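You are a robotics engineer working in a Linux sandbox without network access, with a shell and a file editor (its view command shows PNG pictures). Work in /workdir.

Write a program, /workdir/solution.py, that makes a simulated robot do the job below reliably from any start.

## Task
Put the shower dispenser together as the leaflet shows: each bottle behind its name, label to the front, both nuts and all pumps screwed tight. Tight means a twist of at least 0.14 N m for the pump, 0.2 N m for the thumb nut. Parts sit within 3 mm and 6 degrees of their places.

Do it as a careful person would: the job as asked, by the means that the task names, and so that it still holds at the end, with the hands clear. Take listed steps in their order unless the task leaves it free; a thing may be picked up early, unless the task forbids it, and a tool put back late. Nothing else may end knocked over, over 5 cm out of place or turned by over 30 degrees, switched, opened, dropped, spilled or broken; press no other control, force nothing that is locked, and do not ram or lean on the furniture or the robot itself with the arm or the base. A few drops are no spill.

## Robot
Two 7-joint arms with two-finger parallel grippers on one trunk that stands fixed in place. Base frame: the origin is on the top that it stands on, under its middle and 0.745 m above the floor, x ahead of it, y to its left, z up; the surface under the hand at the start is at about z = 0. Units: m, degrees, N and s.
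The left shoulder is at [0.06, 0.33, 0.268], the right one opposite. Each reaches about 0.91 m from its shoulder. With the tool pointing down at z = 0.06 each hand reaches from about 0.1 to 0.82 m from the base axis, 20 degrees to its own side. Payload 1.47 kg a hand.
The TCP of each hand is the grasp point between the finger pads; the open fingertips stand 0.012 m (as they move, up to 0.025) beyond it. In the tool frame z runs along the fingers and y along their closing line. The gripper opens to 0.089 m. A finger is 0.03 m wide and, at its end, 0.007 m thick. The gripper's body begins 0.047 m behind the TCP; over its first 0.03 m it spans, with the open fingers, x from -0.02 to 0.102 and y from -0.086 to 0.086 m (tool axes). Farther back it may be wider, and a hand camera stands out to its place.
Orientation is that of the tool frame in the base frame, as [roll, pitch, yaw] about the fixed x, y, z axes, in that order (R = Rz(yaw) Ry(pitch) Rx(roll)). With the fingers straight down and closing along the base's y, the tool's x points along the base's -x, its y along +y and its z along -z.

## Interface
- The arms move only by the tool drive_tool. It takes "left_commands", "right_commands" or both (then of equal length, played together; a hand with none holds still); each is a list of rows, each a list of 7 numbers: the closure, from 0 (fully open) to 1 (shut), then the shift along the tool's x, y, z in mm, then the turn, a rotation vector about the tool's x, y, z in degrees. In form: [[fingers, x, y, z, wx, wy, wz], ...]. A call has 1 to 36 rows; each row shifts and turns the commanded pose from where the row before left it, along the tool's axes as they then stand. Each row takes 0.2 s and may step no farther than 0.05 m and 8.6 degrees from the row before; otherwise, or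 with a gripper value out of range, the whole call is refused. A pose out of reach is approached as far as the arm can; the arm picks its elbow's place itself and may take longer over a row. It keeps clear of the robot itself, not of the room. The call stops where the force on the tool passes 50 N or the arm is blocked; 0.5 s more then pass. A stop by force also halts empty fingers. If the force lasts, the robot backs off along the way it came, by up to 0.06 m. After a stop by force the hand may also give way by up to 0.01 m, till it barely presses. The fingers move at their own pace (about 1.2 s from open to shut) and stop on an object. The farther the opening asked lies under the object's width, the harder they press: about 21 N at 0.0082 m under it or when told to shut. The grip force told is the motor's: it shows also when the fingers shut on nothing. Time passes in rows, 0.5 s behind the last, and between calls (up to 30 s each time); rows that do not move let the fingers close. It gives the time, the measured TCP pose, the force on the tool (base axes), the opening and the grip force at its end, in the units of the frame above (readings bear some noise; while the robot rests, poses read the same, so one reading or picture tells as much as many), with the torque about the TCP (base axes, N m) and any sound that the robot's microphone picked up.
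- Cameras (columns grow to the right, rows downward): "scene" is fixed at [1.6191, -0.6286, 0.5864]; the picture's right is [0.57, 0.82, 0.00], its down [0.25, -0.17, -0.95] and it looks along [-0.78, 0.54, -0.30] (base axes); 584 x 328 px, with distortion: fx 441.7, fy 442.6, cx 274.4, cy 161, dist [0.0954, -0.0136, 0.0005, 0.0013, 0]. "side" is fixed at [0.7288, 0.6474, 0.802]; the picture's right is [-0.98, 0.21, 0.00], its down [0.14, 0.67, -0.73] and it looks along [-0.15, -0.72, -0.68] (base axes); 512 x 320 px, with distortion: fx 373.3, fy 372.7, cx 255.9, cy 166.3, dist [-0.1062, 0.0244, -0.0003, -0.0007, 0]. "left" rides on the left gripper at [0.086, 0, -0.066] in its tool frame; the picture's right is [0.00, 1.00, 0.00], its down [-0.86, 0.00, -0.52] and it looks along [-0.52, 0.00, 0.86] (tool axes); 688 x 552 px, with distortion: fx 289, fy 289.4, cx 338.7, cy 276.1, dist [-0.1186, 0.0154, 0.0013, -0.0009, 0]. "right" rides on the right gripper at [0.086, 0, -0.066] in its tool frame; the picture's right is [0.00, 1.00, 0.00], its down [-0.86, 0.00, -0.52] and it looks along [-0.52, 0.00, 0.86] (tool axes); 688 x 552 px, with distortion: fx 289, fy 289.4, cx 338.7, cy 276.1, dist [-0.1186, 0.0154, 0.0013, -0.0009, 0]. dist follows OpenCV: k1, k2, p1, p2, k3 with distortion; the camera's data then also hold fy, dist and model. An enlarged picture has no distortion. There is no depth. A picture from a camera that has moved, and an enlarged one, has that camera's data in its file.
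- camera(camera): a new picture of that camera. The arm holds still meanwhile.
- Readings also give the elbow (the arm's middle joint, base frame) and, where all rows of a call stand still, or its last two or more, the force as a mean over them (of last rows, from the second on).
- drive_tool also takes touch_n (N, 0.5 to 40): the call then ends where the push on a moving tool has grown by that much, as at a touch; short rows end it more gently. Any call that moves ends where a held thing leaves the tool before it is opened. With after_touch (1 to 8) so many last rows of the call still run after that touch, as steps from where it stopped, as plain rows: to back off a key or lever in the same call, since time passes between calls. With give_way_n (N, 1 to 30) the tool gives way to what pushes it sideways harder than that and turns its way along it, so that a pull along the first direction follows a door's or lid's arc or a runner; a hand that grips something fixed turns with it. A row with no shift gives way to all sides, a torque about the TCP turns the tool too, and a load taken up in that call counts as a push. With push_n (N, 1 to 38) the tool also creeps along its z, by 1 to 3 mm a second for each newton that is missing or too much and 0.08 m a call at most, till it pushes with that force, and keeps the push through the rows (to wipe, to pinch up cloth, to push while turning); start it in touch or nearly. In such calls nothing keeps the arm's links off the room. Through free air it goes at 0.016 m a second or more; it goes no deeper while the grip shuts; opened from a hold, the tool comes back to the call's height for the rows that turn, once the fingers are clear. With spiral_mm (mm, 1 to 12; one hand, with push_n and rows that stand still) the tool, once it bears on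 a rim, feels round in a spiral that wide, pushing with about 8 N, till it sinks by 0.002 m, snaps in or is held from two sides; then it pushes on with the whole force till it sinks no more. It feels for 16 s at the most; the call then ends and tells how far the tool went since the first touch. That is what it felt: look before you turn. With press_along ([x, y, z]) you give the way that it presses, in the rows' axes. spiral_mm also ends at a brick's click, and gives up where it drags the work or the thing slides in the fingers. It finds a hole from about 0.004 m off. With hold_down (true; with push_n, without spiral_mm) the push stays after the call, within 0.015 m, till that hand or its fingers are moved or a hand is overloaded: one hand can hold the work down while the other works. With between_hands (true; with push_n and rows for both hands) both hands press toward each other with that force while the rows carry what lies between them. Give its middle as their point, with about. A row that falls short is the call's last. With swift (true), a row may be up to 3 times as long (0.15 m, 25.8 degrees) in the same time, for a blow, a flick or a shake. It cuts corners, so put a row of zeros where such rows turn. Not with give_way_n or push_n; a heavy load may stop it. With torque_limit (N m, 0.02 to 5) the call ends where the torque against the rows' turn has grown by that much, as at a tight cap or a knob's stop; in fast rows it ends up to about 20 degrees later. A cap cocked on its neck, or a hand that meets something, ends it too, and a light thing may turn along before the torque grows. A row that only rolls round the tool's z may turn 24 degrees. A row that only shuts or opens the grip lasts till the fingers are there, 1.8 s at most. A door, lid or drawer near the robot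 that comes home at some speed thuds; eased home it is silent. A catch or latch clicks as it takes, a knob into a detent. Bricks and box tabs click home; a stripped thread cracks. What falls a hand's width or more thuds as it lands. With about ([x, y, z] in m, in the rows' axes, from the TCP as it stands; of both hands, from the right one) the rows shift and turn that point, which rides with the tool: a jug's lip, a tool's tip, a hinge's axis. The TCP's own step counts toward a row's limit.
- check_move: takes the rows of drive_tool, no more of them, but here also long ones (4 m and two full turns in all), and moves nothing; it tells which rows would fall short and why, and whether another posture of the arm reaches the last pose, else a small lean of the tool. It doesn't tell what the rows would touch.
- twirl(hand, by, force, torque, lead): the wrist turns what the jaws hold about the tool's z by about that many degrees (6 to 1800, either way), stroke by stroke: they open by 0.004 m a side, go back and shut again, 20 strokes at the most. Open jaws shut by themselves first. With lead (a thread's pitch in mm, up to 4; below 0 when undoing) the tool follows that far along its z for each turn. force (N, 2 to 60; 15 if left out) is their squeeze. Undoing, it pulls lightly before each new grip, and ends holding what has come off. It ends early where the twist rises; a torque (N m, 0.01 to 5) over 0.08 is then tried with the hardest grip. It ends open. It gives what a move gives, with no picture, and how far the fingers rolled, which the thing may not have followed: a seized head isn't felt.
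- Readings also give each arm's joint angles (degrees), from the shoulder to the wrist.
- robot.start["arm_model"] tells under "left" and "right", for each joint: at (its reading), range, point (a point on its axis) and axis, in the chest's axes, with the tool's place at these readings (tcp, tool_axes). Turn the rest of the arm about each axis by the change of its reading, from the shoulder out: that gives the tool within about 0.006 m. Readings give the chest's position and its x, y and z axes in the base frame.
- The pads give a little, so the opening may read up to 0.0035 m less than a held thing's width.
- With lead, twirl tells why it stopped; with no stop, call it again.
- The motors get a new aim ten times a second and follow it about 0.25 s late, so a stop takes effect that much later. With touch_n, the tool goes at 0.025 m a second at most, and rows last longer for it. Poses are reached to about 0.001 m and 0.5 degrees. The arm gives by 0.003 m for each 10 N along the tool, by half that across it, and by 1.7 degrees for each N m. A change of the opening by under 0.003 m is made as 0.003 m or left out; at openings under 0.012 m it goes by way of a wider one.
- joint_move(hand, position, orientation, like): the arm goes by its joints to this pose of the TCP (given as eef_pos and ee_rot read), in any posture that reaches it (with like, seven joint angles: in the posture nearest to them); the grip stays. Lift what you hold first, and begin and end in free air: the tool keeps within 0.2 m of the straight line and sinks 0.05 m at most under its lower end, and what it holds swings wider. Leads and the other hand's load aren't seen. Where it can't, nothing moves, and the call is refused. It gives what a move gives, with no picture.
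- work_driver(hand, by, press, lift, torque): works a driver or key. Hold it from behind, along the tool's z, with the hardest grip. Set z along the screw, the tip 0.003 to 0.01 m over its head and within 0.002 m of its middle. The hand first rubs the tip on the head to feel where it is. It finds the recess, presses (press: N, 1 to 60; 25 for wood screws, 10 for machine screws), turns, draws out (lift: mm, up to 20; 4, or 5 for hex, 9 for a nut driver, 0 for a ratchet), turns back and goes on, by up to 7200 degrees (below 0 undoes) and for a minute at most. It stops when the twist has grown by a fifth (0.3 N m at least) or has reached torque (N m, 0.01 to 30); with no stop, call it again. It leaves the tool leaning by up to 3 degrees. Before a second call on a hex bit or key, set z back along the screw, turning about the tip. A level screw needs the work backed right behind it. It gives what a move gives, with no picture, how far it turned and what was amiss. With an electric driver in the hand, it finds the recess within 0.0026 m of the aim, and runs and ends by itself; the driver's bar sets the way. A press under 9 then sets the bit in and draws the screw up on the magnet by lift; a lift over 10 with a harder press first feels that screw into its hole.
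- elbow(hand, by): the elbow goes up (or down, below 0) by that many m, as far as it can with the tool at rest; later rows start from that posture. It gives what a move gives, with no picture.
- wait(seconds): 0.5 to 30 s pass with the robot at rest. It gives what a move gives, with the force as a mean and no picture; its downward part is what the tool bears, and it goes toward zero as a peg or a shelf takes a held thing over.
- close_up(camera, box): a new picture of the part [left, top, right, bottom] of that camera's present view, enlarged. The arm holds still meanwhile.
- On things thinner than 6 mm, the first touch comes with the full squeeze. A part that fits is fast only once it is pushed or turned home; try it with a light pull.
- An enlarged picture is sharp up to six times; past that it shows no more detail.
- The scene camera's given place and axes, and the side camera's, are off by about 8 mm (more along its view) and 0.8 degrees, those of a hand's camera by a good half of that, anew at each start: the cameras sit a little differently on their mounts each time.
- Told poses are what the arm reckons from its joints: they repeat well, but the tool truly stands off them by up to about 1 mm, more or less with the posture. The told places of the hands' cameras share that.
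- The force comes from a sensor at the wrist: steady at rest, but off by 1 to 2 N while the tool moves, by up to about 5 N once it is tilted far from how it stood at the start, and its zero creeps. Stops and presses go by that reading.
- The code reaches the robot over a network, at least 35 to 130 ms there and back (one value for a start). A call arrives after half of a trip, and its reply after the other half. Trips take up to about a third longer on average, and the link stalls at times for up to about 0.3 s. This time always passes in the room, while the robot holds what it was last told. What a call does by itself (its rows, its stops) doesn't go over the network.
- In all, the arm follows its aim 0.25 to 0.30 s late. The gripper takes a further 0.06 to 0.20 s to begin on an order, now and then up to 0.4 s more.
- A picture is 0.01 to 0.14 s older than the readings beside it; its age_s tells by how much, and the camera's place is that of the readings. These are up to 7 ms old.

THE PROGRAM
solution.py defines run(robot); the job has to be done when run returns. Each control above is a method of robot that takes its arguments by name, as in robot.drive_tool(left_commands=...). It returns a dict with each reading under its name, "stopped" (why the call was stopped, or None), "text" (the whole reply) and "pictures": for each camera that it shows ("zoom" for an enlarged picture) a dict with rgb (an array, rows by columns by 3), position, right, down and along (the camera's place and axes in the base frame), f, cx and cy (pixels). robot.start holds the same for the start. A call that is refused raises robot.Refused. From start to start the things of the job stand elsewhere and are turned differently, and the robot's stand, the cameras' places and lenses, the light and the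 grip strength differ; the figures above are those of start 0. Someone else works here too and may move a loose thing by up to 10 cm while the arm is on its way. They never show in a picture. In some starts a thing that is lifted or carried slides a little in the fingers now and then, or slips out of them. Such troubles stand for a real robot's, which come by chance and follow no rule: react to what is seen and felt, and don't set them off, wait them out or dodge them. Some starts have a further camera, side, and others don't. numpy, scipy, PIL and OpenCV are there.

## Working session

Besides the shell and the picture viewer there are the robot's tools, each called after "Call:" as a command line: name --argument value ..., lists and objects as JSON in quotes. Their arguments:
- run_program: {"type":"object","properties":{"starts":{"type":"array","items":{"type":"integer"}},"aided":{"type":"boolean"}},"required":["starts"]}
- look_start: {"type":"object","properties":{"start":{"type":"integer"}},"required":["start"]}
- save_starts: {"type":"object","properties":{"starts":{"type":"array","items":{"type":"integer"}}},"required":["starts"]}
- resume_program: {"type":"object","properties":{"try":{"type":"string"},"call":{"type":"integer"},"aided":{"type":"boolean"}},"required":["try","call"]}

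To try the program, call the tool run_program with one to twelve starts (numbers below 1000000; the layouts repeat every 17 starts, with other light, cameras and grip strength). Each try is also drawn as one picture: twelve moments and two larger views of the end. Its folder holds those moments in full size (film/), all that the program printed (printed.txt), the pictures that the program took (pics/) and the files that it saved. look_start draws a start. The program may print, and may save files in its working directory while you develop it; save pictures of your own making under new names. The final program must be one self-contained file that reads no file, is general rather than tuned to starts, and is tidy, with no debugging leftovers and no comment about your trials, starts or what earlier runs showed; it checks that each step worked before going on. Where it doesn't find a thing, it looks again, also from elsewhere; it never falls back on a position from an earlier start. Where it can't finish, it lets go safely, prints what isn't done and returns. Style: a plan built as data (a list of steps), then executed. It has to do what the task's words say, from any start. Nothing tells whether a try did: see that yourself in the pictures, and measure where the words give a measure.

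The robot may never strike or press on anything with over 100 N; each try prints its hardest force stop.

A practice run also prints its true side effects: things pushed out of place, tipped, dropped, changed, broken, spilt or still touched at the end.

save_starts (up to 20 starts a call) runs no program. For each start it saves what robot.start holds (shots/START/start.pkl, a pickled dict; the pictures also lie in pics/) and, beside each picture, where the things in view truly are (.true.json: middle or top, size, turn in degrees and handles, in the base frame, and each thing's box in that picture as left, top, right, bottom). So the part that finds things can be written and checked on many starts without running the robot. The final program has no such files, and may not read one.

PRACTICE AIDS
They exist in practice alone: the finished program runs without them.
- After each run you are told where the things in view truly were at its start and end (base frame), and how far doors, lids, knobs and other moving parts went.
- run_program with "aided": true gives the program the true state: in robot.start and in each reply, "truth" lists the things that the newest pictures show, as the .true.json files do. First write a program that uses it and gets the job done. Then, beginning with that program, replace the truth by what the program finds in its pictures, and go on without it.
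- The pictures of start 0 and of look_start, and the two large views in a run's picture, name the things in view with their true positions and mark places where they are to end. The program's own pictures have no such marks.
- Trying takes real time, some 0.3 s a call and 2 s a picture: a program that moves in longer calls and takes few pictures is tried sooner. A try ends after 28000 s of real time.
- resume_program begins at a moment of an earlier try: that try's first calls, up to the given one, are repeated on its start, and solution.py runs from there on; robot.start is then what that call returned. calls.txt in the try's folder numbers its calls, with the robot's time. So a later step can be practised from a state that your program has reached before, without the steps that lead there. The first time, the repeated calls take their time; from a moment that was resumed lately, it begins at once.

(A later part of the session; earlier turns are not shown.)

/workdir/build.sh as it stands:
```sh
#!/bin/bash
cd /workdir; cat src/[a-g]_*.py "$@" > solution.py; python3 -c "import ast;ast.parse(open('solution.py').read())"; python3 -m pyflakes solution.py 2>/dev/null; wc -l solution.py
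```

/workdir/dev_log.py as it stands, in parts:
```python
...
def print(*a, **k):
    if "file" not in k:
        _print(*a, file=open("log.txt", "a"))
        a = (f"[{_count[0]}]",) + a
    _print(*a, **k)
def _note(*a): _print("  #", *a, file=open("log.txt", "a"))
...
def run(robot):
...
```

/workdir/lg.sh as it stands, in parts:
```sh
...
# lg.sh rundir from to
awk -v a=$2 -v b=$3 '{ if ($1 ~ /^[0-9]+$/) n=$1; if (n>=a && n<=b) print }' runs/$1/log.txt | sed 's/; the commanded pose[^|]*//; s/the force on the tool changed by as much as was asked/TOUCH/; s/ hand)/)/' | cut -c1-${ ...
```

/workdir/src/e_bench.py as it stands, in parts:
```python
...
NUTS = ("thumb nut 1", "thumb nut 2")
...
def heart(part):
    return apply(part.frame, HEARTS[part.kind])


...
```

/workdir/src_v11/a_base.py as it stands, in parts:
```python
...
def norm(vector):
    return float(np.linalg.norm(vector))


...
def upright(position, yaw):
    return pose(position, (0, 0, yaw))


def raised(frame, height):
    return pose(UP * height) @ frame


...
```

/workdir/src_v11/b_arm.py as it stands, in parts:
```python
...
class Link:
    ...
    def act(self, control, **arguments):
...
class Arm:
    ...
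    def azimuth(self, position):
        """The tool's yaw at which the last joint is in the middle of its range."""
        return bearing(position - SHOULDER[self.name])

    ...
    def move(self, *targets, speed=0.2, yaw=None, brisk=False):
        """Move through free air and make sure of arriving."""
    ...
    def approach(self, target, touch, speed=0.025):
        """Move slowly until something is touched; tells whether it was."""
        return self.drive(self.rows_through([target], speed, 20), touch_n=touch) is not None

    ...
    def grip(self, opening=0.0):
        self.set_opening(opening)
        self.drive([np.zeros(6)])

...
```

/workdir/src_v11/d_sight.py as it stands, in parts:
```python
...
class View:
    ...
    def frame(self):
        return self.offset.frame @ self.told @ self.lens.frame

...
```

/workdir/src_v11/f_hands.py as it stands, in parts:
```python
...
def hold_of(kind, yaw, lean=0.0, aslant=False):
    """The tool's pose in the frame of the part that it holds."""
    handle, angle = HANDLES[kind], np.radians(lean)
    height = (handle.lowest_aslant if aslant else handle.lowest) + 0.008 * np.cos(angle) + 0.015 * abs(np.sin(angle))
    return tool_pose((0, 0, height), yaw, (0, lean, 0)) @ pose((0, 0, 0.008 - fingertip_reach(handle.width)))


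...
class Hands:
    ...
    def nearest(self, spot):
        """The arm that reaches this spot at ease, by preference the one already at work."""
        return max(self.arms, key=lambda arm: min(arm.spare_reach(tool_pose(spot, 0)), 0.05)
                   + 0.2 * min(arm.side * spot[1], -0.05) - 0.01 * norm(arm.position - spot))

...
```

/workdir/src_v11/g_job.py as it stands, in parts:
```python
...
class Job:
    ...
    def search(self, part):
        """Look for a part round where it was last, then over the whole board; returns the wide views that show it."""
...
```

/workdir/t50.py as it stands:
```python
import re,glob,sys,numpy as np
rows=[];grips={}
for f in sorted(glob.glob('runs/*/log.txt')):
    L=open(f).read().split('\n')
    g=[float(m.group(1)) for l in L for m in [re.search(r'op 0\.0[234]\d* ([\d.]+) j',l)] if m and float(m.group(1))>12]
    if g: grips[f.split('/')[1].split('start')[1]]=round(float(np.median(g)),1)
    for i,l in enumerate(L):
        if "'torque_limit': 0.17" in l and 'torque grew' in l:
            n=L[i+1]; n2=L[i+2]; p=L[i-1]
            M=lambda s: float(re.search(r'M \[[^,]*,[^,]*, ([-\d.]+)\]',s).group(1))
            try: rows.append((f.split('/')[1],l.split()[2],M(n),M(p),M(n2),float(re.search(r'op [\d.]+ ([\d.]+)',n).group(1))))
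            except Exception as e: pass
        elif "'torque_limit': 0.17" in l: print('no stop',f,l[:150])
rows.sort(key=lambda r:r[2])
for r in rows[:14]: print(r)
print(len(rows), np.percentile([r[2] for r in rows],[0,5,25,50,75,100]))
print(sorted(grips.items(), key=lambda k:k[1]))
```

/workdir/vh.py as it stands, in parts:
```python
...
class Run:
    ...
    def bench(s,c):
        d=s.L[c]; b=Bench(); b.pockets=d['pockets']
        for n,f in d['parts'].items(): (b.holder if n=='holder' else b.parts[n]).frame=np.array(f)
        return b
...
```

View /workdir/runs/048_start128/film.png

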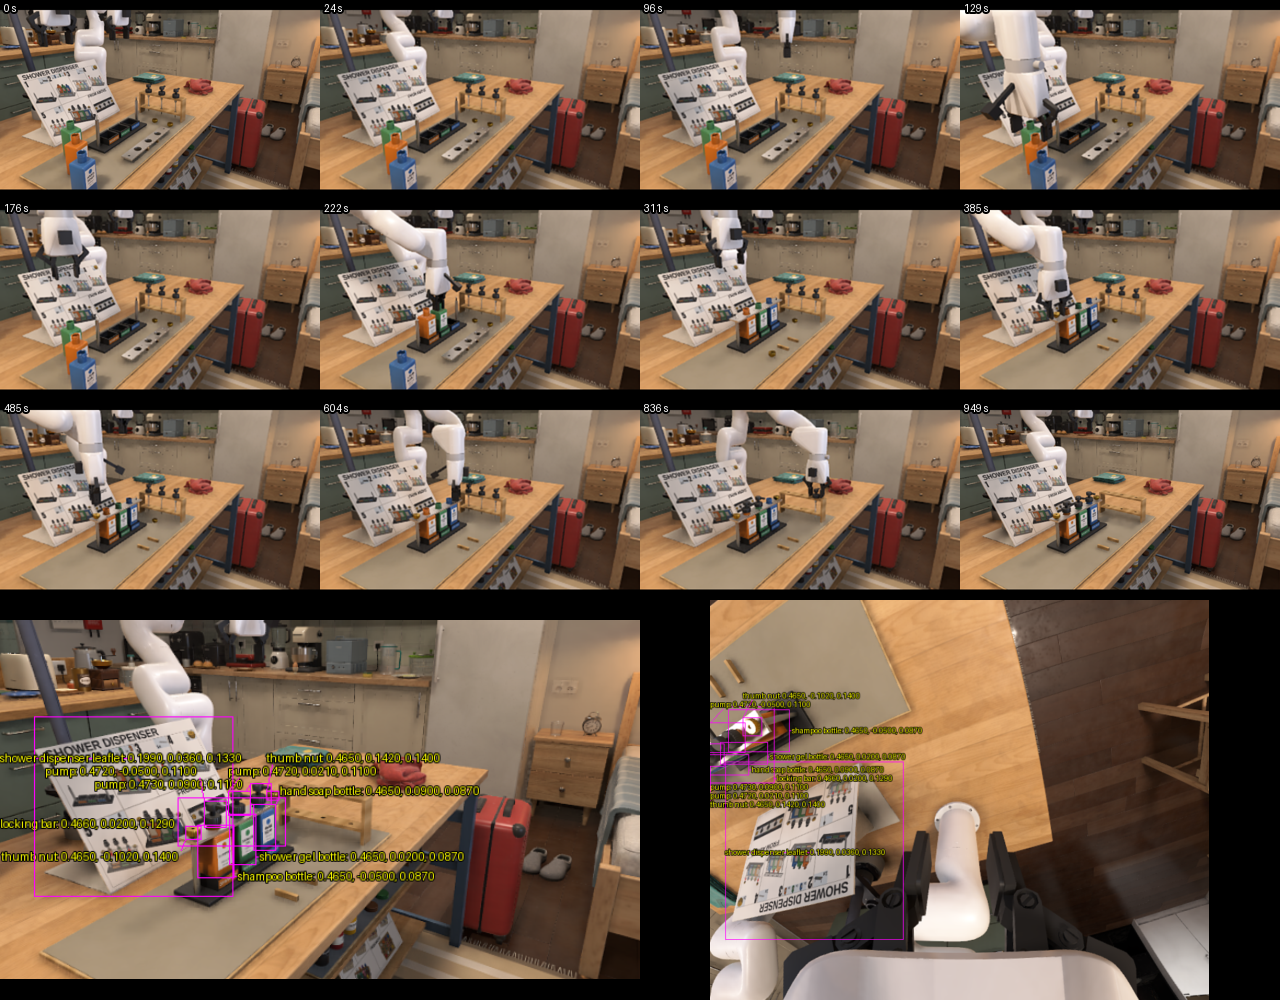

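```bash
cd /workdir; cat > t85.py <<'E'
import re,glob,sys
M=lambda s: float(re.search(r'M \[[^,]*,[^,]*, ([-\d.]+)\]',s).group(1))
for f in sorted(glob.glob(f'runs/{sys.argv[1]}_*/log.txt')):
    L=[l for l in open(f) if ' M [' in l]; out=[]
    for i,l in enumerate(L):
        if re.search(r"'torque_limit': 0.(17|22)",l):
            j=i+1; ms=[]
            while float(re.search(r'op [\d.]+ ([\d.]+)',L[j])[1])>10: ms.append(M(L[j])); j+=1
            out.append(('n' if '0.22}' in l else 'p')+('' if 'torque grew' in l else '?')+' '+'/'.join('%.2f'%(m-M(L[j])) for m in ms))
    print(f.split('/')[1],' | '.join(out))
E
python t85.py 048; grep -n "STEP.*pump 2" runs/048_start128/log.txt; awk '/STEP set pump 2/{on=1} /STEP set pump 3/{on=0} on' runs/048_start128/log.txt | sed 's/; the commanded pose[^|]*//; s/the force on the tool changed by as much as was asked/TOUCH/; s/ j \[[^]]*\]//' | cut -c1-200
```

```text
048_start114 n 0.13/0.11/0.28 | n?  | n 0.26 | p 0.23 | p 0.22 | p 0.23
048_start122 n 0.20/0.14/0.12/0.12 | n 0.21/0.19/0.15/-0.03 | p 0.23 | p 0.25 | p 0.24
048_start125 n 0.25 | n 0.27 | p 0.25 | p 0.25 | p 0.23
048_start128 n 0.26/0.17/0.07/0.03 | n 0.11/0.04/0.13/0.26 | p 0.24 | p 0.23 | p 0.24
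048_start129 n 0.17/0.32/0.22/0.19 | n 0.20/0.12/0.04/0.41 | p 0.23 | p 0.25 | p 0.25
048_start131 n 0.15/0.08/0.07/0.02 | n 0.03/0.04/0.07/0.22 | p 0.24 | p 0.24 | p 0.23
048_start134 n 0.17/0.09/0.21/0.09 | n 0.35 | p 0.24 | p 0.24 | p 0.23
048_start97 n -0.05/0.08/0.07/0.31 | n 0.15/0.10/0.16/0.22 | p 0.25 | p 0.22 | p 0.22
442:  # STEP set pump 2 on its thread
469:  # STEP screw pump 2 tight
  # STEP set pump 2 on its thread
353 730 l drive 5 {'swift': 1.0} [0.4651, -0.0494, 0.3205] [179.8, 0.0, 13.4] F [0.0, 0.1, -0.7] M [-0.03, -0.02, -0.02] op 0.0481 0.1 
354 733 l joint 0  [0.5107, 0.2885, 0.3198] [-179.9, 0.0, 90.1] F [-0.2, 0.2, -0.6] M [-0.04, -0.05, -0.02] op 0.0481 0.0 
355 735 l drive 5  [0.509, 0.2912, 0.2235] [-179.9, 0.0, 90.1] F [-0.1, 0.1, -0.8] M [-0.03, -0.03, -0.01] op 0.0481 0.0 
356 camera left take<fit_part
  # recheck pump 2 0.76 {'pump 2': 0.76} [0.1, -0.5, 0.0, -0.0, -0.0, 0.1]
357 736 l drive 2  [0.5098, 0.2906, 0.2187] [-179.9, 0.0, 90.1] F [0.1, 0.3, -0.7] M [-0.06, 0.01, -0.01] op 0.0481 0.1 
358 740 l drive 16 {'touch_n': 5.0} [0.5101, 0.2905, 0.148] [-179.9, 0.0, 90.1] F [0.0, 0.2, -0.8] M [-0.03, -0.02, -0.01] op 0.0481 0.2 
359 742 l drive 1  [0.51, 0.2905, 0.1479] [-179.9, 0.0, 90.1] F [-0.1, 0.3, -0.3] M [-0.06, -0.03, 0.0] op 0.0328 28.0 
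360 744 l drive 10  [0.5099, 0.2906, 0.2638] [-180.0, 0.0, 90.1] F [0.0, 0.1, -1.0] M [-0.04, -0.01, -0.02] op 0.0328 27.6 
361 748 l drive 14  [0.4657, 0.0197, 0.2987] [-179.8, -0.1, -1.9] F [-0.1, 0.3, -1.1] M [-0.05, -0.05, -0.01] op 0.0328 27.9 
362 camera left look_at_load<seat
  # in_fingers pump 2 None {'pump 2': 0.22} [-0.2, -0.0, -0.3, -0.0, 0.3, 0.1]
  # follow_holder holder None {'holder': 0.96} [0.0, 0.3, 0.0, 0.0, -0.0, -0.0]
363 749 l drive 2  [0.4659, 0.0198, 0.2879] [-179.8, -0.1, -2.4] F [0.1, 0.2, -0.9] M [-0.04, -0.01, -0.01] op 0.0328 28.5 
364 751 l drive 6 {'touch_n': 2.0} [0.4664, 0.0203, 0.2655] [-179.8, -0.1, -2.4] F [-0.1, 0.2, -0.9] M [-0.04, -0.03, 0.0] op 0.0328 27.9 
365 754 l drive 12 {'touch_n': 5.0} [0.4668, 0.0201, 0.2138] [-179.8, -0.1, -2.4] F [0.0, 0.2, -1.0] M [-0.04, -0.02, 0.0] op 0.0328 28.0 
366 camera left look_at_load<seat
  # in_fingers pump 2 None {'pump 2': 0.14} [-0.0, -0.3, 0.1, -0.3, 0.0, 0.0]
  # follow_neck shower gel bottle None {'shower gel bottle': 0.54} [-0.0, -0.3, 0.0, 0.0, -0.0, 0.0]
367 756 l drive 4  [0.4666, 0.0204, 0.186] [-179.5, -0.5, -1.9] F [0.0, 0.2, -1.1] M [-0.04, -0.01, -0.01] op 0.0325 27.9 
368 758 l drive 7 {'touch_n': 3.0} [0.4669, 0.02, 0.1695] [-179.5, -0.5, -1.9] F [-0.1, 0.1, -1.0] M [-0.02, -0.03, -0.02] op 0.0325 27.6 
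369 759 l drive 1  [0.4668, 0.02, 0.1694] [-179.5, -0.5, -2.4] F [-0.2, 0.3, -0.8] M [-0.06, -0.05, -0.01] op 0.0445 0.1 
370 760 l drive 3  [0.4663, 0.0198, 0.2297] [-179.5, -0.5, -2.4] F [0.1, 0.3, -0.8] M [-0.05, -0.01, -0.02] op 0.0445 0.0 
371 camera left check<fit_part
  # follow_holder holder None {'holder': 0.97} [-0.2, -0.4, 0.0, -0.0, -0.0, -0.0]
  # recheck pump 2 0.81 {'pump 2': 0.81} [0.9, -0.0, 0.0, -0.0, 0.0, 0.1]
  # STEP screw pump 2 tight
372 762 l drive 3 {'swift': 1.0} [0.4667, 0.0199, 0.2295] [-179.8, 0.0, 13.1] F [-0.1, 0.4, -0.8] M [-0.07, -0.02, -0.02] op 0.0445 0.0 
373 camera left screw<go
  # recheck pump 2 0.76 {'pump 2': 0.76} [0.2, 0.5, 0.0, -0.0, 0.0, 0.6]
374 763 l drive 3 {'swift': 1.0} [0.4664, 0.0202, 0.2158] [-180.0, -0.1, 13.7] F [0.1, 0.1, -0.8] M [-0.03, 0.0, -0.02] op 0.0445 0.1 
375 766 l drive 10 {'touch_n': 5.0} [0.467, 0.0206, 0.1739] [180.0, 0.0, 13.8] F [0.0, 0.4, -0.5] M [-0.08, -0.03, -0.02] op 0.0445 0.2 
376 767 l drive 1  [0.467, 0.0207, 0.1739] [180.0, 0.0, 13.8] F [-0.2, 0.2, -0.3] M [-0.05, -0.05, -0.01] op 0.0328 27.7 
377 770 l drive 11 {'torque_limit': 0.12} [0.466, 0.0201, 0.1727] [180.0, -0.4, -170.6] F [-3.4, -0.5, 2.7] M [-0.02, -0.02, 0.01] op 0.0328 27.3 
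378 772 l drive 1  [0.466, 0.0201, 0.1726] [180.0, -0.4, -170.7] F [-0.2, 0.2, -0.7] M [-0.03, -0.04, -0.02] op 0.0439 0.0 
379 776 l drive 17 {'swift': 1.0} [0.4669, 0.0205, 0.2138] [-180.0, -0.1, 9.7] F [-0.1, 0.2, -0.8] M [-0.04, -0.03, -0.02] op 0.0439 0.0 
380 779 l drive 10 {'touch_n': 5.0} [0.4669, 0.0202, 0.1715] [-180.0, -0.1, 9.7] F [0.2, 0.2, -0.6] M [-0.04, 0.01, -0.01] op 0.0439 0.1 
381 780 l drive 1  [0.4667, 0.0201, 0.1724] [-180.0, -0.1, 9.7] F [-0.1, 0.1, -0.5] M [-0.02, -0.02, -0.02] op 0.0328 28.3 
382 783 l drive 10 {'torque_limit': 0.12} [0.4657, 0.0206, 0.171] [180.0, -0.1, -170.3] F [-3.0, -0.4, 2.5] M [0.12, 0.1, 0.01] op 0.0328 28.4 
383 784 l drive 1  [0.4657, 0.0207, 0.1709] [180.0, -0.1, -170.5] F [-0.1, 0.1, -0.8] M [-0.03, -0.05, -0.01] op 0.0439 0.0 
384 788 l drive 17 {'swift': 1.0} [0.4673, 0.0199, 0.2124] [180.0, -0.2, 9.7] F [-0.1, 0.0, -0.5] M [-0.01, -0.03, -0.01] op 0.0439 0.1 
385 791 l drive 10 {'touch_n': 5.0} [0.4672, 0.0202, 0.1709] [180.0, -0.2, 9.7] F [-0.1, 0.3, -0.7] M [-0.05, -0.04, -0.01] op 0.0439 0.0 
386 792 l drive 1  [0.4672, 0.0203, 0.1711] [180.0, -0.2, 9.7] F [0.0, 0.2, -0.6] M [-0.03, -0.02, -0.01] op 0.0328 28.2 
387 795 l drive 10 {'torque_limit': 0.12} [0.4662, 0.0204, 0.1698] [179.9, -0.2, -170.5] F [-5.0, 1.2, 2.9] M [-0.01, 0.03, 0.02] op 0.0328 27.5 
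388 797 l drive 1  [0.4662, 0.0205, 0.1697] [179.9, -0.2, -170.7] F [-0.3, 0.3, -0.8] M [-0.05, -0.05, -0.01] op 0.0439 0.0 
389 801 l drive 17 {'swift': 1.0} [0.467, 0.0202, 0.2108] [-180.0, 0.0, 9.7] F [0.2, 0.1, -0.6] M [-0.02, 0.02, -0.01] op 0.0439 0.1 
390 803 l drive 10 {'touch_n': 5.0} [0.467, 0.0199, 0.1689] [-180.0, 0.1, 9.7] F [0.0, 0.3, -0.9] M [-0.06, -0.02, -0.02] op 0.0439 0.2 
391 805 l drive 1  [0.4667, 0.0202, 0.1696] [179.7, 0.0, 9.7] F [0.2, 0.0, -0.6] M [-0.05, 0.0, -0.01] op 0.0328 28.1 
392 809 l drive 24 {'torque_limit': 0.12} [0.4663, 0.0203, 0.1684] [-180.0, -0.2, -150.1] F [-1.2, -0.2, -0.9] M [-0.05, -0.01, -0.16] op 0.0328 28.1 stopped in row 20 (left hand): the torque grew by 
393 811 l drive 1  [0.4663, 0.0203, 0.1683] [180.0, -0.2, -149.6] F [0.1, -0.1, -0.7] M [-0.01, 0.01, -0.02] op 0.0439 0.1 
394 814 l drive 16 {'swift': 1.0} [0.4668, 0.0203, 0.2105] [-180.0, 0.0, 29.9] F [0.1, 0.2, -0.9] M [-0.05, 0.0, -0.01] op 0.0439 0.0 
395 817 l drive 10 {'touch_n': 5.0} [0.4666, 0.0204, 0.1678] [-180.0, 0.1, 29.9] F [-0.1, -0.1, -0.7] M [0.0, -0.04, -0.02] op 0.0439 0.1 
396 818 l drive 1  [0.4666, 0.0204, 0.168] [179.9, 0.0, 29.9] F [0.2, 0.1, -0.7] M [-0.04, 0.0, -0.01] op 0.0328 27.7 
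397 820 l drive 36 {'torque_limit': 0.17} [0.4664, 0.0202, 0.1679] [179.8, 0.2, 25.3] F [-0.3, -0.1, -0.7] M [-0.03, -0.03, -0.02] op 0.0328 27.7 stopped in row 4 (left hand): the torque grew by the a
398 821 l drive 3  [0.4665, 0.0203, 0.1678] [179.7, 0.3, 16.6] F [0.0, -0.1, -0.6] M [-0.04, 0.01, 0.21] op 0.0328 28.0 
399 822 l drive 1  [0.4665, 0.0203, 0.1678] [179.7, 0.3, 16.1] F [0.2, 0.1, -0.9] M [-0.03, 0.01, -0.02] op 0.0439 0.1 
400 824 l drive 4  [0.4662, 0.0201, 0.2281] [179.6, 0.2, 16.1] F [0.2, -0.1, -0.9] M [0.0, 0.01, -0.02] op 0.0439 0.0 
401 camera left check<screw
  # follow_holder holder None {'holder': 0.95} [0.5, 0.2, 0.0, -0.0, -0.0, 0.0]
  # recheck pump 2 0.8 {'pump 2': 0.8} [-0.2, -0.4, 0.5, -0.0, -0.0, 0.4]
  # turned 717
```

```bash
cd /workdir; python t85.py 046; python t85.py 042; awk '/STEP screw thumb nut 1/{on=1} /STEP set thumb nut 2/{on=0} on' runs/048_start131/log.txt | sed 's/; the commanded pose[^|]*//; s/the force on the tool changed by as much as was asked/TOUCH/; s/ j \[[^]]*\]//' | cut -c1-240 | tail -18
```

```text
046_start108 n 0.22/0.16/0.05/0.11 | n 0.08/0.08/0.15/0.27 | p 0.23 | p 0.24 | p 0.24
046_start109 n 0.21/0.18/0.12/-0.02 | n 0.14/0.15/0.11/0.07 | p 0.23 | p 0.23 | p 0.25
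046_start110 n 0.19/0.17/0.09/-0.01 | n 0.26/0.17/0.00/0.05 | p 0.23 | p 0.24 | p 0.24
046_start111 n 0.19/0.11/0.18/0.35 | n 0.27/0.20/0.00/0.10 | p 0.23 | p 0.25 | p 0.25
046_start112 n 0.23/0.17/0.08/0.01 | n 0.15/0.13/0.11/0.03 | p 0.23 | p 0.24 | p 0.22/0.20/0.17/0.28
046_start113 n 0.29 | n 0.14/0.02/0.18/0.25 | p 0.22 | p 0.24 | p 0.23
046_start114 n?  | n 0.30/0.28/0.19/0.10 | n 0.21/0.12/0.12/0.25 | p 0.24 | p 0.24 | p 0.24
046_start60 n 0.17/0.07/0.13/0.34 | n?  | n 0.22/0.11/0.07/0.25 | p 0.23 | p 0.25 | p 0.23
042_start55 n 0.11/0.18 | n 0.15/0.05/0.22/0.33 | p 0.23 | p 0.24 | p 0.24
042_start56 n 0.27 | n 0.25 | p 0.20/0.27 | p 0.23 | p 0.24
042_start57 n 0.28/0.19/0.17/0.09 | n 0.08/0.06/0.08/0.22 | p 0.23 | p 0.23 | p 0.25
042_start58 n 0.23/0.08/0.14/0.03 | n 0.28 | p 0.24 | p 0.25 | p 0.25
042_start59 n 0.32 | n 0.16/0.21/0.15/0.08 | p 0.24 | p 0.25 | p 0.25
042_start60 n 0.20 | n 0.28 | p 0.25 | p 0.25 | p 0.23
042_start61 n 0.20/0.01/0.07/0.11 | n 0.18/0.13/0.06/0.13 | p 0.20/0.21/0.19/0.24 | p 0.23 | p 0.24
042_start62 n 0.37 | n 0.32 | p 0.23 | p 0.23 | p 0.25
164 357 l drive 1  [0.3272, -0.0473, 0.1584] [179.9, 0.0, 170.5] F [-0.3, 0.1, -0.2] M [-0.04, -0.03, 0.01] op 0.0367 0.1 
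165 361 l drive 18 {'swift': 1.0} [0.3273, -0.0476, 0.158] [179.9, 0.0, 80.4] F [-0.2, 0.2, -0.5] M [-0.04, -0.02, 0.0] op 0.0367 0.1 
166 362 l drive 1  [0.327, -0.0478, 0.1581] [179.9, 0.0, 80.3] F [-1.2, 0.2, 0.0] M [-0.03, -0.05, 0.0] op 0.0259 28.1 
167 369 l drive 29 {'torque_limit': 0.12} [0.3278, -0.0473, 0.1574] [-179.9, 0.1, 173.3] F [0.1, 0.2, -0.3] M [-0.1, 0.06, -0.1] op 0.0259 27.7 stopped in row 29 (left hand): the torque grew by the amount asked
168 370 l drive 1  [0.3278, -0.0473, 0.1573] [-179.9, 0.1, 173.3] F [-0.1, -0.1, -0.4] M [0.0, 0.0, 0.0] op 0.0367 0.0 
169 375 l drive 18 {'swift': 1.0} [0.3272, -0.047, 0.1589] [179.9, 0.1, 80.3] F [-0.2, 0.1, -0.7] M [-0.02, -0.01, 0.0] op 0.0367 0.1 
170 376 l drive 1  [0.327, -0.047, 0.1589] [180.0, 0.1, 80.3] F [-1.0, 0.4, -0.3] M [-0.03, 0.02, 0.05] op 0.0259 27.8 
171 382 l drive 36 {'torque_limit': 0.22} [0.3273, -0.0473, 0.1583] [-179.8, 0.0, 61.5] F [-0.7, 0.9, -0.7] M [0.01, 0.0, -0.15] op 0.0252 27.6 stopped in row 14 (left hand): the torque grew by the amount asked
172 387 l drive 25  [0.3271, -0.0471, 0.1579] [-180.0, 0.0, -12.9] F [0.1, 0.1, -0.5] M [-0.08, 0.01, 0.16] op 0.0256 28.2 
173 388 l drive 2  [0.3271, -0.0471, 0.1579] [180.0, 0.0, -19.0] F [0.0, -0.3, -0.2] M [-0.08, 0.04, 0.09] op 0.0259 27.7 
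174 389 l drive 2  [0.327, -0.047, 0.158] [-180.0, 0.0, -25.0] F [-0.2, 0.5, -0.1] M [-0.05, -0.03, 0.08] op 0.0256 27.4 
175 390 l drive 2  [0.327, -0.047, 0.1579] [-180.0, 0.0, -31.1] F [-0.2, 0.3, -0.5] M [-0.03, -0.03, 0.03] op 0.0252 27.7 
176 392 l drive 1  [0.327, -0.047, 0.1579] [-180.0, 0.0, -31.1] F [-0.2, 0.4, -0.6] M [-0.08, -0.02, 0.01] op 0.036 0.2 
177 393 l drive 4  [0.3276, -0.0474, 0.2183] [-180.0, 0.0, -31.1] F [-0.2, 0.0, -0.7] M [-0.01, -0.01, 0.0] op 0.036 0.0 
178 camera left check<screw
  # follow_holder holder None {'holder': 0.97} [0.2, 0.1, -0.0, -0.0, 0.0, -0.0]
  # recheck thumb nut 1 0.84 {'thumb nut 1': 0.84} [-0.3, -0.4, -0.2, 0.0, -0.0, 0.0]
  # turned 2269
```

```bash
cd /workdir; for i in 1 2 3; do echo "== exp$i"; cat dev_exp$i.py; done; for r in runs/02[2-4]*; do echo $r; head -c 1500 $r/printed.txt; done; python t50.py | tail -1
```

```text
== exp1
def run(robot):
    link = Link(robot); L, R = Arm(link, "left"), Arm(link, "right")
    def show(a, tag): print(tag, "t", link.state["t"], a.position, a.read("joint angles").round().astype(int), a.read("elbow"), [x for x in link.state["text"].split("\n") if not x.startswith(("t:", "left_", "right_", "chest", "left joints", "right joints"))])
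    for A in (L, R):
        s = A.side
        show(A, "start")
        A.straighten(); show(A, "straighten")
        spot = np.array([0.565, 0.15 * s, 0.30])
        for t in (135, 45, -45, -135):
            A.move(tool_pose(spot, A.azimuth(spot) + t), brisk=True); show(A, "survey")
        A.run("elbow", hand=A.name, by=0.2); show(A, "elbow")
        A.straighten(); show(A, "straighten")
        for t in (135, -135, 135, -135):
            A.move(tool_pose(spot, A.azimuth(spot) + t), brisk=True); show(A, "swing")
        A.move(tool_pose(spot, A.azimuth(spot)), brisk=True); show(A, "mid")
        for p, t in (((0.35, 0.1 * s, 0.32), -90), ((0.6, -0.05 * s, 0.22), 90), ((0.33, 0.5 * s, 0.36), 0), ((0.65, 0.0, 0.22), -90), ((0.33, 0.5 * s, 0.36), 0), ((0.65, 0.0, 0.22), 90)):
            A.move(tool_pose(p, A.azimuth(p) + t), brisk=True); show(A, "go")
        A.run("elbow", hand=A.name, by=0.2); show(A, "elbow")
        A.move(raised(A.aim, 0.06))
        p = [0.33, 0.5 * s, 0.36]
        A.run("joint_move", hand=A.name, position=p, orientation=[180, 0, A.azimuth(p)], like=[-s * A.azimuth(p), 10, 0, 90, 0, 80, 0]); show(A, "park")
== exp2


def run(robot):
    link = Link(robot); arm = Arm(link, "right"); arm.closure = 1.0
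    def nut(r):
        return [(x["name"][:4], x["yaw"]) for x in r.get("truth", []) if x["name"][:4] in ("pump", "sham") and abs(x["centre"][1] + 0.1) < 0.02]
    def show(tag):
        r = link.state
        print(tag, "yaw %.1f z %.4f op %.4f" % (arm.yaw, arm.position[2], arm.opening), "Fz", r["right_contact_force"][2], "Mz", r["right_moment"][2], nut(r), "STOP" if r.get("stopped") else "")
    def regrip():
        arm.grip(0.044); arm.grip()
    robot.camera(camera="right")
    arm.drive([np.zeros(6)]); show("start")
    regrip(); show("regrip")
    for k in range(12):
        arm.drive([np.array([0, 0, 0, 0, 0, -1.5])] + [np.zeros(6)]); show(f"undo")
    for k in range(24):
        arm.drive([np.array([0, 0, 0, 0, 0, 1.5])] + [np.zeros(6)]); show(f"tighten")
    regrip(); show("regrip")
    for k in range(12):
        arm.drive([np.array([0, 0, 0, 0, 0, -1.5])] + [np.zeros(6)]); show(f"undo")
    arm.grip(0.044)
== exp3

def run(robot):
    link = Link(robot); arm = Arm(link, "left"); arm.closure = 1.0
    def say(tag):
        print(tag, arm.position.round(4), round(tool_yaw(arm.tool), 1), "F", arm.read("contact_force"), "M", arm.read("moment"), arm.opening)
    def truth():
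        r = link.act("camera", camera="left")
        print("   ", [(x["name"][:8], x.get("centre"), x.get("yaw"), x.get("tilt")) for x in r["truth"] if x["name"].startswith(("pump", "hand"))][:2])
    say("start")
    print(arm.drive([np.array([0, 0, -0.00003, 0, 0, -3.0])] * 10, torque_limit=0.1)); say("undo"); truth()
    for k in range(5):
        arm.drive([np.array([0, 0, -0.0015, 0, 0, 0])] + [np.zeros(6)] * 4); say("pull"); truth()
runs/022_start0
start yaw -112.2 z 0.1587 op 0.0260 F [0.7, 0.1, -0.2] Mz [-0.06, -0.03, -0.05] [(0.14, -154.0)]
0 yaw -114.1 z 0.1586 op 0.0260 F [0.0, -0.5, -0.4] Mz [0.07, 0.03, 0.02] [(0.14, -155.0)]
1 yaw -116.1 z 0.1584 op 0.0256 F [0.1, -0.1, -0.1] Mz [0.01, 0.05, -0.01] [(0.14, -155.0)]
2 yaw -117.9 z 0.1582 op 0.0256 F [-0.2, 0.0, -0.2] Mz [0.02, 0.01, -0.04] [(0.14, -155.0)]
3 yaw -120.0 z 0.1580 op 0.0256 F [1.2, -0.3, -0.4] Mz [-0.04, -0.07, -0.06] [(0.14, -155.0)]
4 yaw -121.9 z 0.1580 op 0.0252 F [0.7, -0.2, -3.4] Mz [0.1, -0.02, 0.05] [(0.14, -156.0)]
5 yaw -123.9 z 0.1580 op 0.0252 F [0.3, -0.4, -3.3] Mz [0.1, 0.05, 0.05] [(0.14, -157.0)]
6 yaw -125.9 z 0.1580 op 0.0252 F [0.6, -0.9, -3.5] Mz [0.07, 0.07, -0.03] [(0.14, -159.0)]
7 yaw -127.8 z 0.1581 op 0.0252 F [1.1, -0.2, -3.3] Mz [0.1, 0.05, 0.05] [(0.14, -160.0)]
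8 yaw -129.7 z 0.1581 op 0.0252 F [0.7, -0.3, -3.2] Mz [0.12, 0.02, -0.04] [(0.14, -160.0)]
9 yaw -131.7 z 0.1581 op 0.0252 F [0.6, -0.4, -3.4] Mz [0.01, 0.17, 0.14] [(0.14, -162.0)]
10 yaw -133.6 z 0.1582 op 0.0252 F [1.1, 0.0, -3.7] Mz [0.19, 0.12, -0.01] [(0.14, -163.0)]
11 yaw -135.6 z 0.1582 op 0.0252 F [0.6, -0.6, -3.4] Mz [0.0, -0.07, 0.01] [(0.14, -165.0)]
12 yaw -137.5 z 0.1582 op 0.0252 F [0.7, 0.1, -0.1] Mz [-0.03, 0.01, -0.04] [(0.14, -166.0)]
13 yaw -139.5 z 0.1582 op 0.0252 F [0.7, -0.9, -0.2] Mz [0.24, 0.23, 0.05] [(0.14, -167.0)]
open yaw -139.6 z 0.1586 op 0.0372 F [0.2, -0.6, -0.4] Mz [-0.01, -0.01, -0.01] [(0.14, -167.0)]
60 ['chest axes: [[1.0runs/023_start0
start yaw -112.2 z 0.1587 op 0.0260 Fz -0.2 Mz -0.07 [-154.0] 
  grip yaw 41.1 z 0.1586 op 0.0260 Fz 0.3 Mz -0.03 [-154.0] 
step 4 limit 0.15 yaw 38.6 z 0.1583 op 0.0260 Fz -0.3 Mz -0.1 [-153.0] STOP
  grip yaw 20.2 z 0.1582 op 0.0256 Fz -0.3 Mz 0.04 [-153.0] 
step 4 limit 0.2 yaw 11.9 z 0.1578 op 0.0256 Fz -0.4 Mz -0.09 [-161.0] STOP
  grip yaw 27.0 z 0.1578 op 0.0256 Fz -0.3 Mz 0.0 [-161.0] 
step 4 limit 0.25 yaw 17.4 z 0.1577 op 0.0252 Fz -0.3 Mz -0.21 [-162.0] STOP
  grip yaw 34.1 z 0.1577 op 0.0260 Fz -0.1 Mz -0.04 [-162.0] 
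step 4 limit 0.3 yaw 14.2 z 0.1576 op 0.0252 Fz 0.0 Mz -0.17 [-165.0] STOP
  grip yaw 41.1 z 0.1576 op 0.0256 Fz -0.8 Mz -0.02 [-165.0] 
step 4 limit 0.35 yaw -30.9 z 0.1573 op 0.0260 Fz -0.5 Mz 0.11 [-166.0] 
  grip yaw 20.1 z 0.1578 op 0.0256 Fz 0.0 Mz 0.05 [-166.0] 
step 4 limit 0.4 yaw -51.8 z 0.1574 op 0.0256 Fz -0.1 Mz 0.24 [-167.0] 
  grip yaw 33.9 z 0.1577 op 0.0256 Fz 0.1 Mz 0.07 [-167.0] 
step 12 limit 0.3 yaw -22.0 z 0.1576 op 0.0256 Fz -0.4 Mz -0.06 [-167.0] STOP
  grip yaw 20.1 z 0.1575 op 0.0256 Fz 0.3 Mz 0.01 [-167.0] 
step 12 limit 0.4 yaw -51.8 z 0.1570 op 0.0252 Fz -0.2 Mz 0.31 [-167.0] 
  grip yaw 34.0 z 0.1576 op 0.0256 Fz -0.3 Mz 0.06 [-168.0] 
step 12 limit 0.5 yaw -38.1 z 0.1572 op 0.0256 Fz -0.3 Mz 0.07 [-168.0] 
  grip yaw 20.1 z 0.1579 op 0.0256 Fz 0.0 Mz 0.05 [-168.0] 
step 24 limit 0.4 yaw -51.8 z 0.1577 op 0.0252 Fz -0.7 Mz 0.19 [-168.0] 
  grip yaw 33.9 z 0.1577 op 0.0256 Fz -0.5 Mz -0.07 [-168.0] 
step 24 limit 0.5 yaw runs/024_start0
start yaw 13.3 z 0.1682 op 0.0329 Fz -0.5 Mz 0.21 [('sham', 88.0), ('pump', 89.0)] 
regrip yaw 13.0 z 0.1681 op 0.0329 Fz -0.3 Mz -0.01 [('sham', 88.0), ('pump', 90.0)] 
undo yaw 14.4 z 0.1681 op 0.0329 Fz -0.7 Mz -0.01 [('sham', 90.0), ('pump', 91.0)] 
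undo yaw 15.8 z 0.1681 op 0.0329 Fz -0.8 Mz -0.01 [('sham', 91.0), ('pump', 92.0)] 
undo yaw 17.1 z 0.1681 op 0.0329 Fz -0.2 Mz -0.24 [('sham', 92.0), ('pump', 93.0)] 
undo yaw 18.4 z 0.1681 op 0.0329 Fz -0.6 Mz -0.21 [('sham', 92.0), ('pump', 95.0)] 
undo yaw 19.9 z 0.1681 op 0.0329 Fz -0.7 Mz -0.2 [('sham', 92.0), ('pump', 97.0)] 
undo yaw 21.4 z 0.1681 op 0.0329 Fz -0.5 Mz -0.18 [('sham', 92.0), ('pump', 98.0)] 
undo yaw 22.9 z 0.1681 op 0.0329 Fz -0.9 Mz -0.16 [('sham', 92.0), ('pump', 100.0)] 
undo yaw 24.4 z 0.1681 op 0.0329 Fz -0.7 Mz -0.15 [('sham', 92.0), ('pump', 101.0)] 
undo yaw 25.9 z 0.1683 op 0.0329 Fz -0.2 Mz -0.15 [('sham', 92.0), ('pump', 103.0)] 
undo yaw 27.4 z 0.1684 op 0.0329 Fz -0.1 Mz -0.13 [('sham', 92.0), ('pump', 104.0)] 
undo yaw 28.9 z 0.1684 op 0.0329 Fz -0.5 Mz -0.1 [('sham', 92.0), ('pump', 105.0)] 
undo yaw 30.4 z 0.1684 op 0.0329 Fz -0.7 Mz -0.09 [('sham', 92.0), ('pump', 107.0)] 
tighten yaw 29.0 z 0.1684 op 0.0329 Fz -0.5 Mz 0.0 [('sham', 91.0), ('pump', 106.0)] 
tighten yaw 27.5 z 0.1683 op 0.0329 Fz -0.8 Mz 0.0 [('sham', 89.0), ('pump', 104.0)] 
tighten yaw 26.1 z 0.1683 op 0.0329 Fz -0.8 Mz 0.09 [('sham', 88.0), ('pump', 103.0)] 
tighten yaw 24.7 z 0.1683 op 0.0329 Fz -0.7 Mz 0.11 [('sham[('11', 19.9), ('29', 20.0), ('0', 20.9), ('59', 20.9), ('19', 21.0), ('32', 21.9), ('97', 21.9), ('1', 22.9), ('10', 22.9), ('48', 22.9), ('110', 22.9), ('23', 23.9), ('27', 23.9), ('61', 23.9), ('115', 23.9), ('87', 24.0), ('63', 24.7), ('6', 24.8), ('99', 24.8), ('9', 24.9), ('51', 24.9), ('55', 24.9), ('56', 24.9), ('64', 24.9), ('5', 25.0), ('104', 25.8), ('47', 25.9), ('57', 25.9), ('33', 26.8), ('116', 26.8), ('13', 26.9), ('58', 26.9), ('90', 26.9), ('96', 26.9), ('8', 27.6), ('18', 27.7), ('26', 27.7), ('71', 27.7), ('103', 27.7), ('12', 27.8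), ('14', 27.8), ('30', 27.8), ('49', 27.8), ('77', 27.8), ('112', 27.8), ('86', 27.8), ('15', 27.9), ('2', 27.9), ('3', 27.9), ('4', 27.9), ('16', 27.9), ('17', 27.9), ('21', 27.9), ('22', 27.9), ('28', 27.9), ('31', 27.9), ('34', 27.9), ('35', 27.9), ('36', 27.9), ('37', 27.9), ('40', 27.9), ('46', 27.9), ('50', 27.9), ('52', 27.9), ('53', 27.9), ('54', 27.9), ('60', 27.9), ('62', 27.9), ('66', 27.9), ('67', 27.9), ('69', 27.9), ('78', 27.9), ('102', 27.9), ('107', 27.9), ('108', 27.9), ('109', 27.9), ('111', 27.9), ('113', 27.9), ('114', 27.9), ('91', 27.9), ('95', 27.9), ('122', 27.9), ('125', 27.9), ('128', 27.9), ('129', 27.9), ('131', 27.9), ('134', 27.9), ('7', 28.0)]
```

```bash
cd /workdir; cat > dev_nuttest.py <<'E'

def _nut_test(job, name):
    part = job.bench.parts[name]; arm = job.hands.nearest(part.frame[:3, 3])
    def yaw():
        r = job.link.act("camera", camera=arm.name)
        t = [x for x in r["truth"] if "nut" in x["name"] and norm(np.array(x["centre"]) - heart(part)) < 0.02]
        return t[0]["yaw"] if t else None
    out = [yaw()]
    for torque in (0.2, 0.25, 0.3, 0.4, 0.5):
        tool = upright(part.frame[:3, 3], 0) @ hold_of("nut", arm.azimuth(part.frame[:3, 3]) + 60)
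        arm.grip(0.037); arm.move(raised(tool, 0.04)); arm.approach(tool, touch=5)
        r = arm.run("twirl", hand=arm.name, by=40, force=60, torque=torque, lead=1)
        _note(r["text"].split("\n")[-3:])
        arm.grip(0.037); arm.move(raised(arm.aim, 0.05))
        out.append((torque, yaw()))
    print("NUT", name, out)
PLAN = [s for s in PLAN if "pump" not in s[0] and s[1] is not Job.inspect]
PLAN[-1:-1] = [("test " + n, _nut_test, n) for n in NUTS]
E
./build.sh dev_nuttest.py dev_log.py
```

```text
2124 solution.py
```

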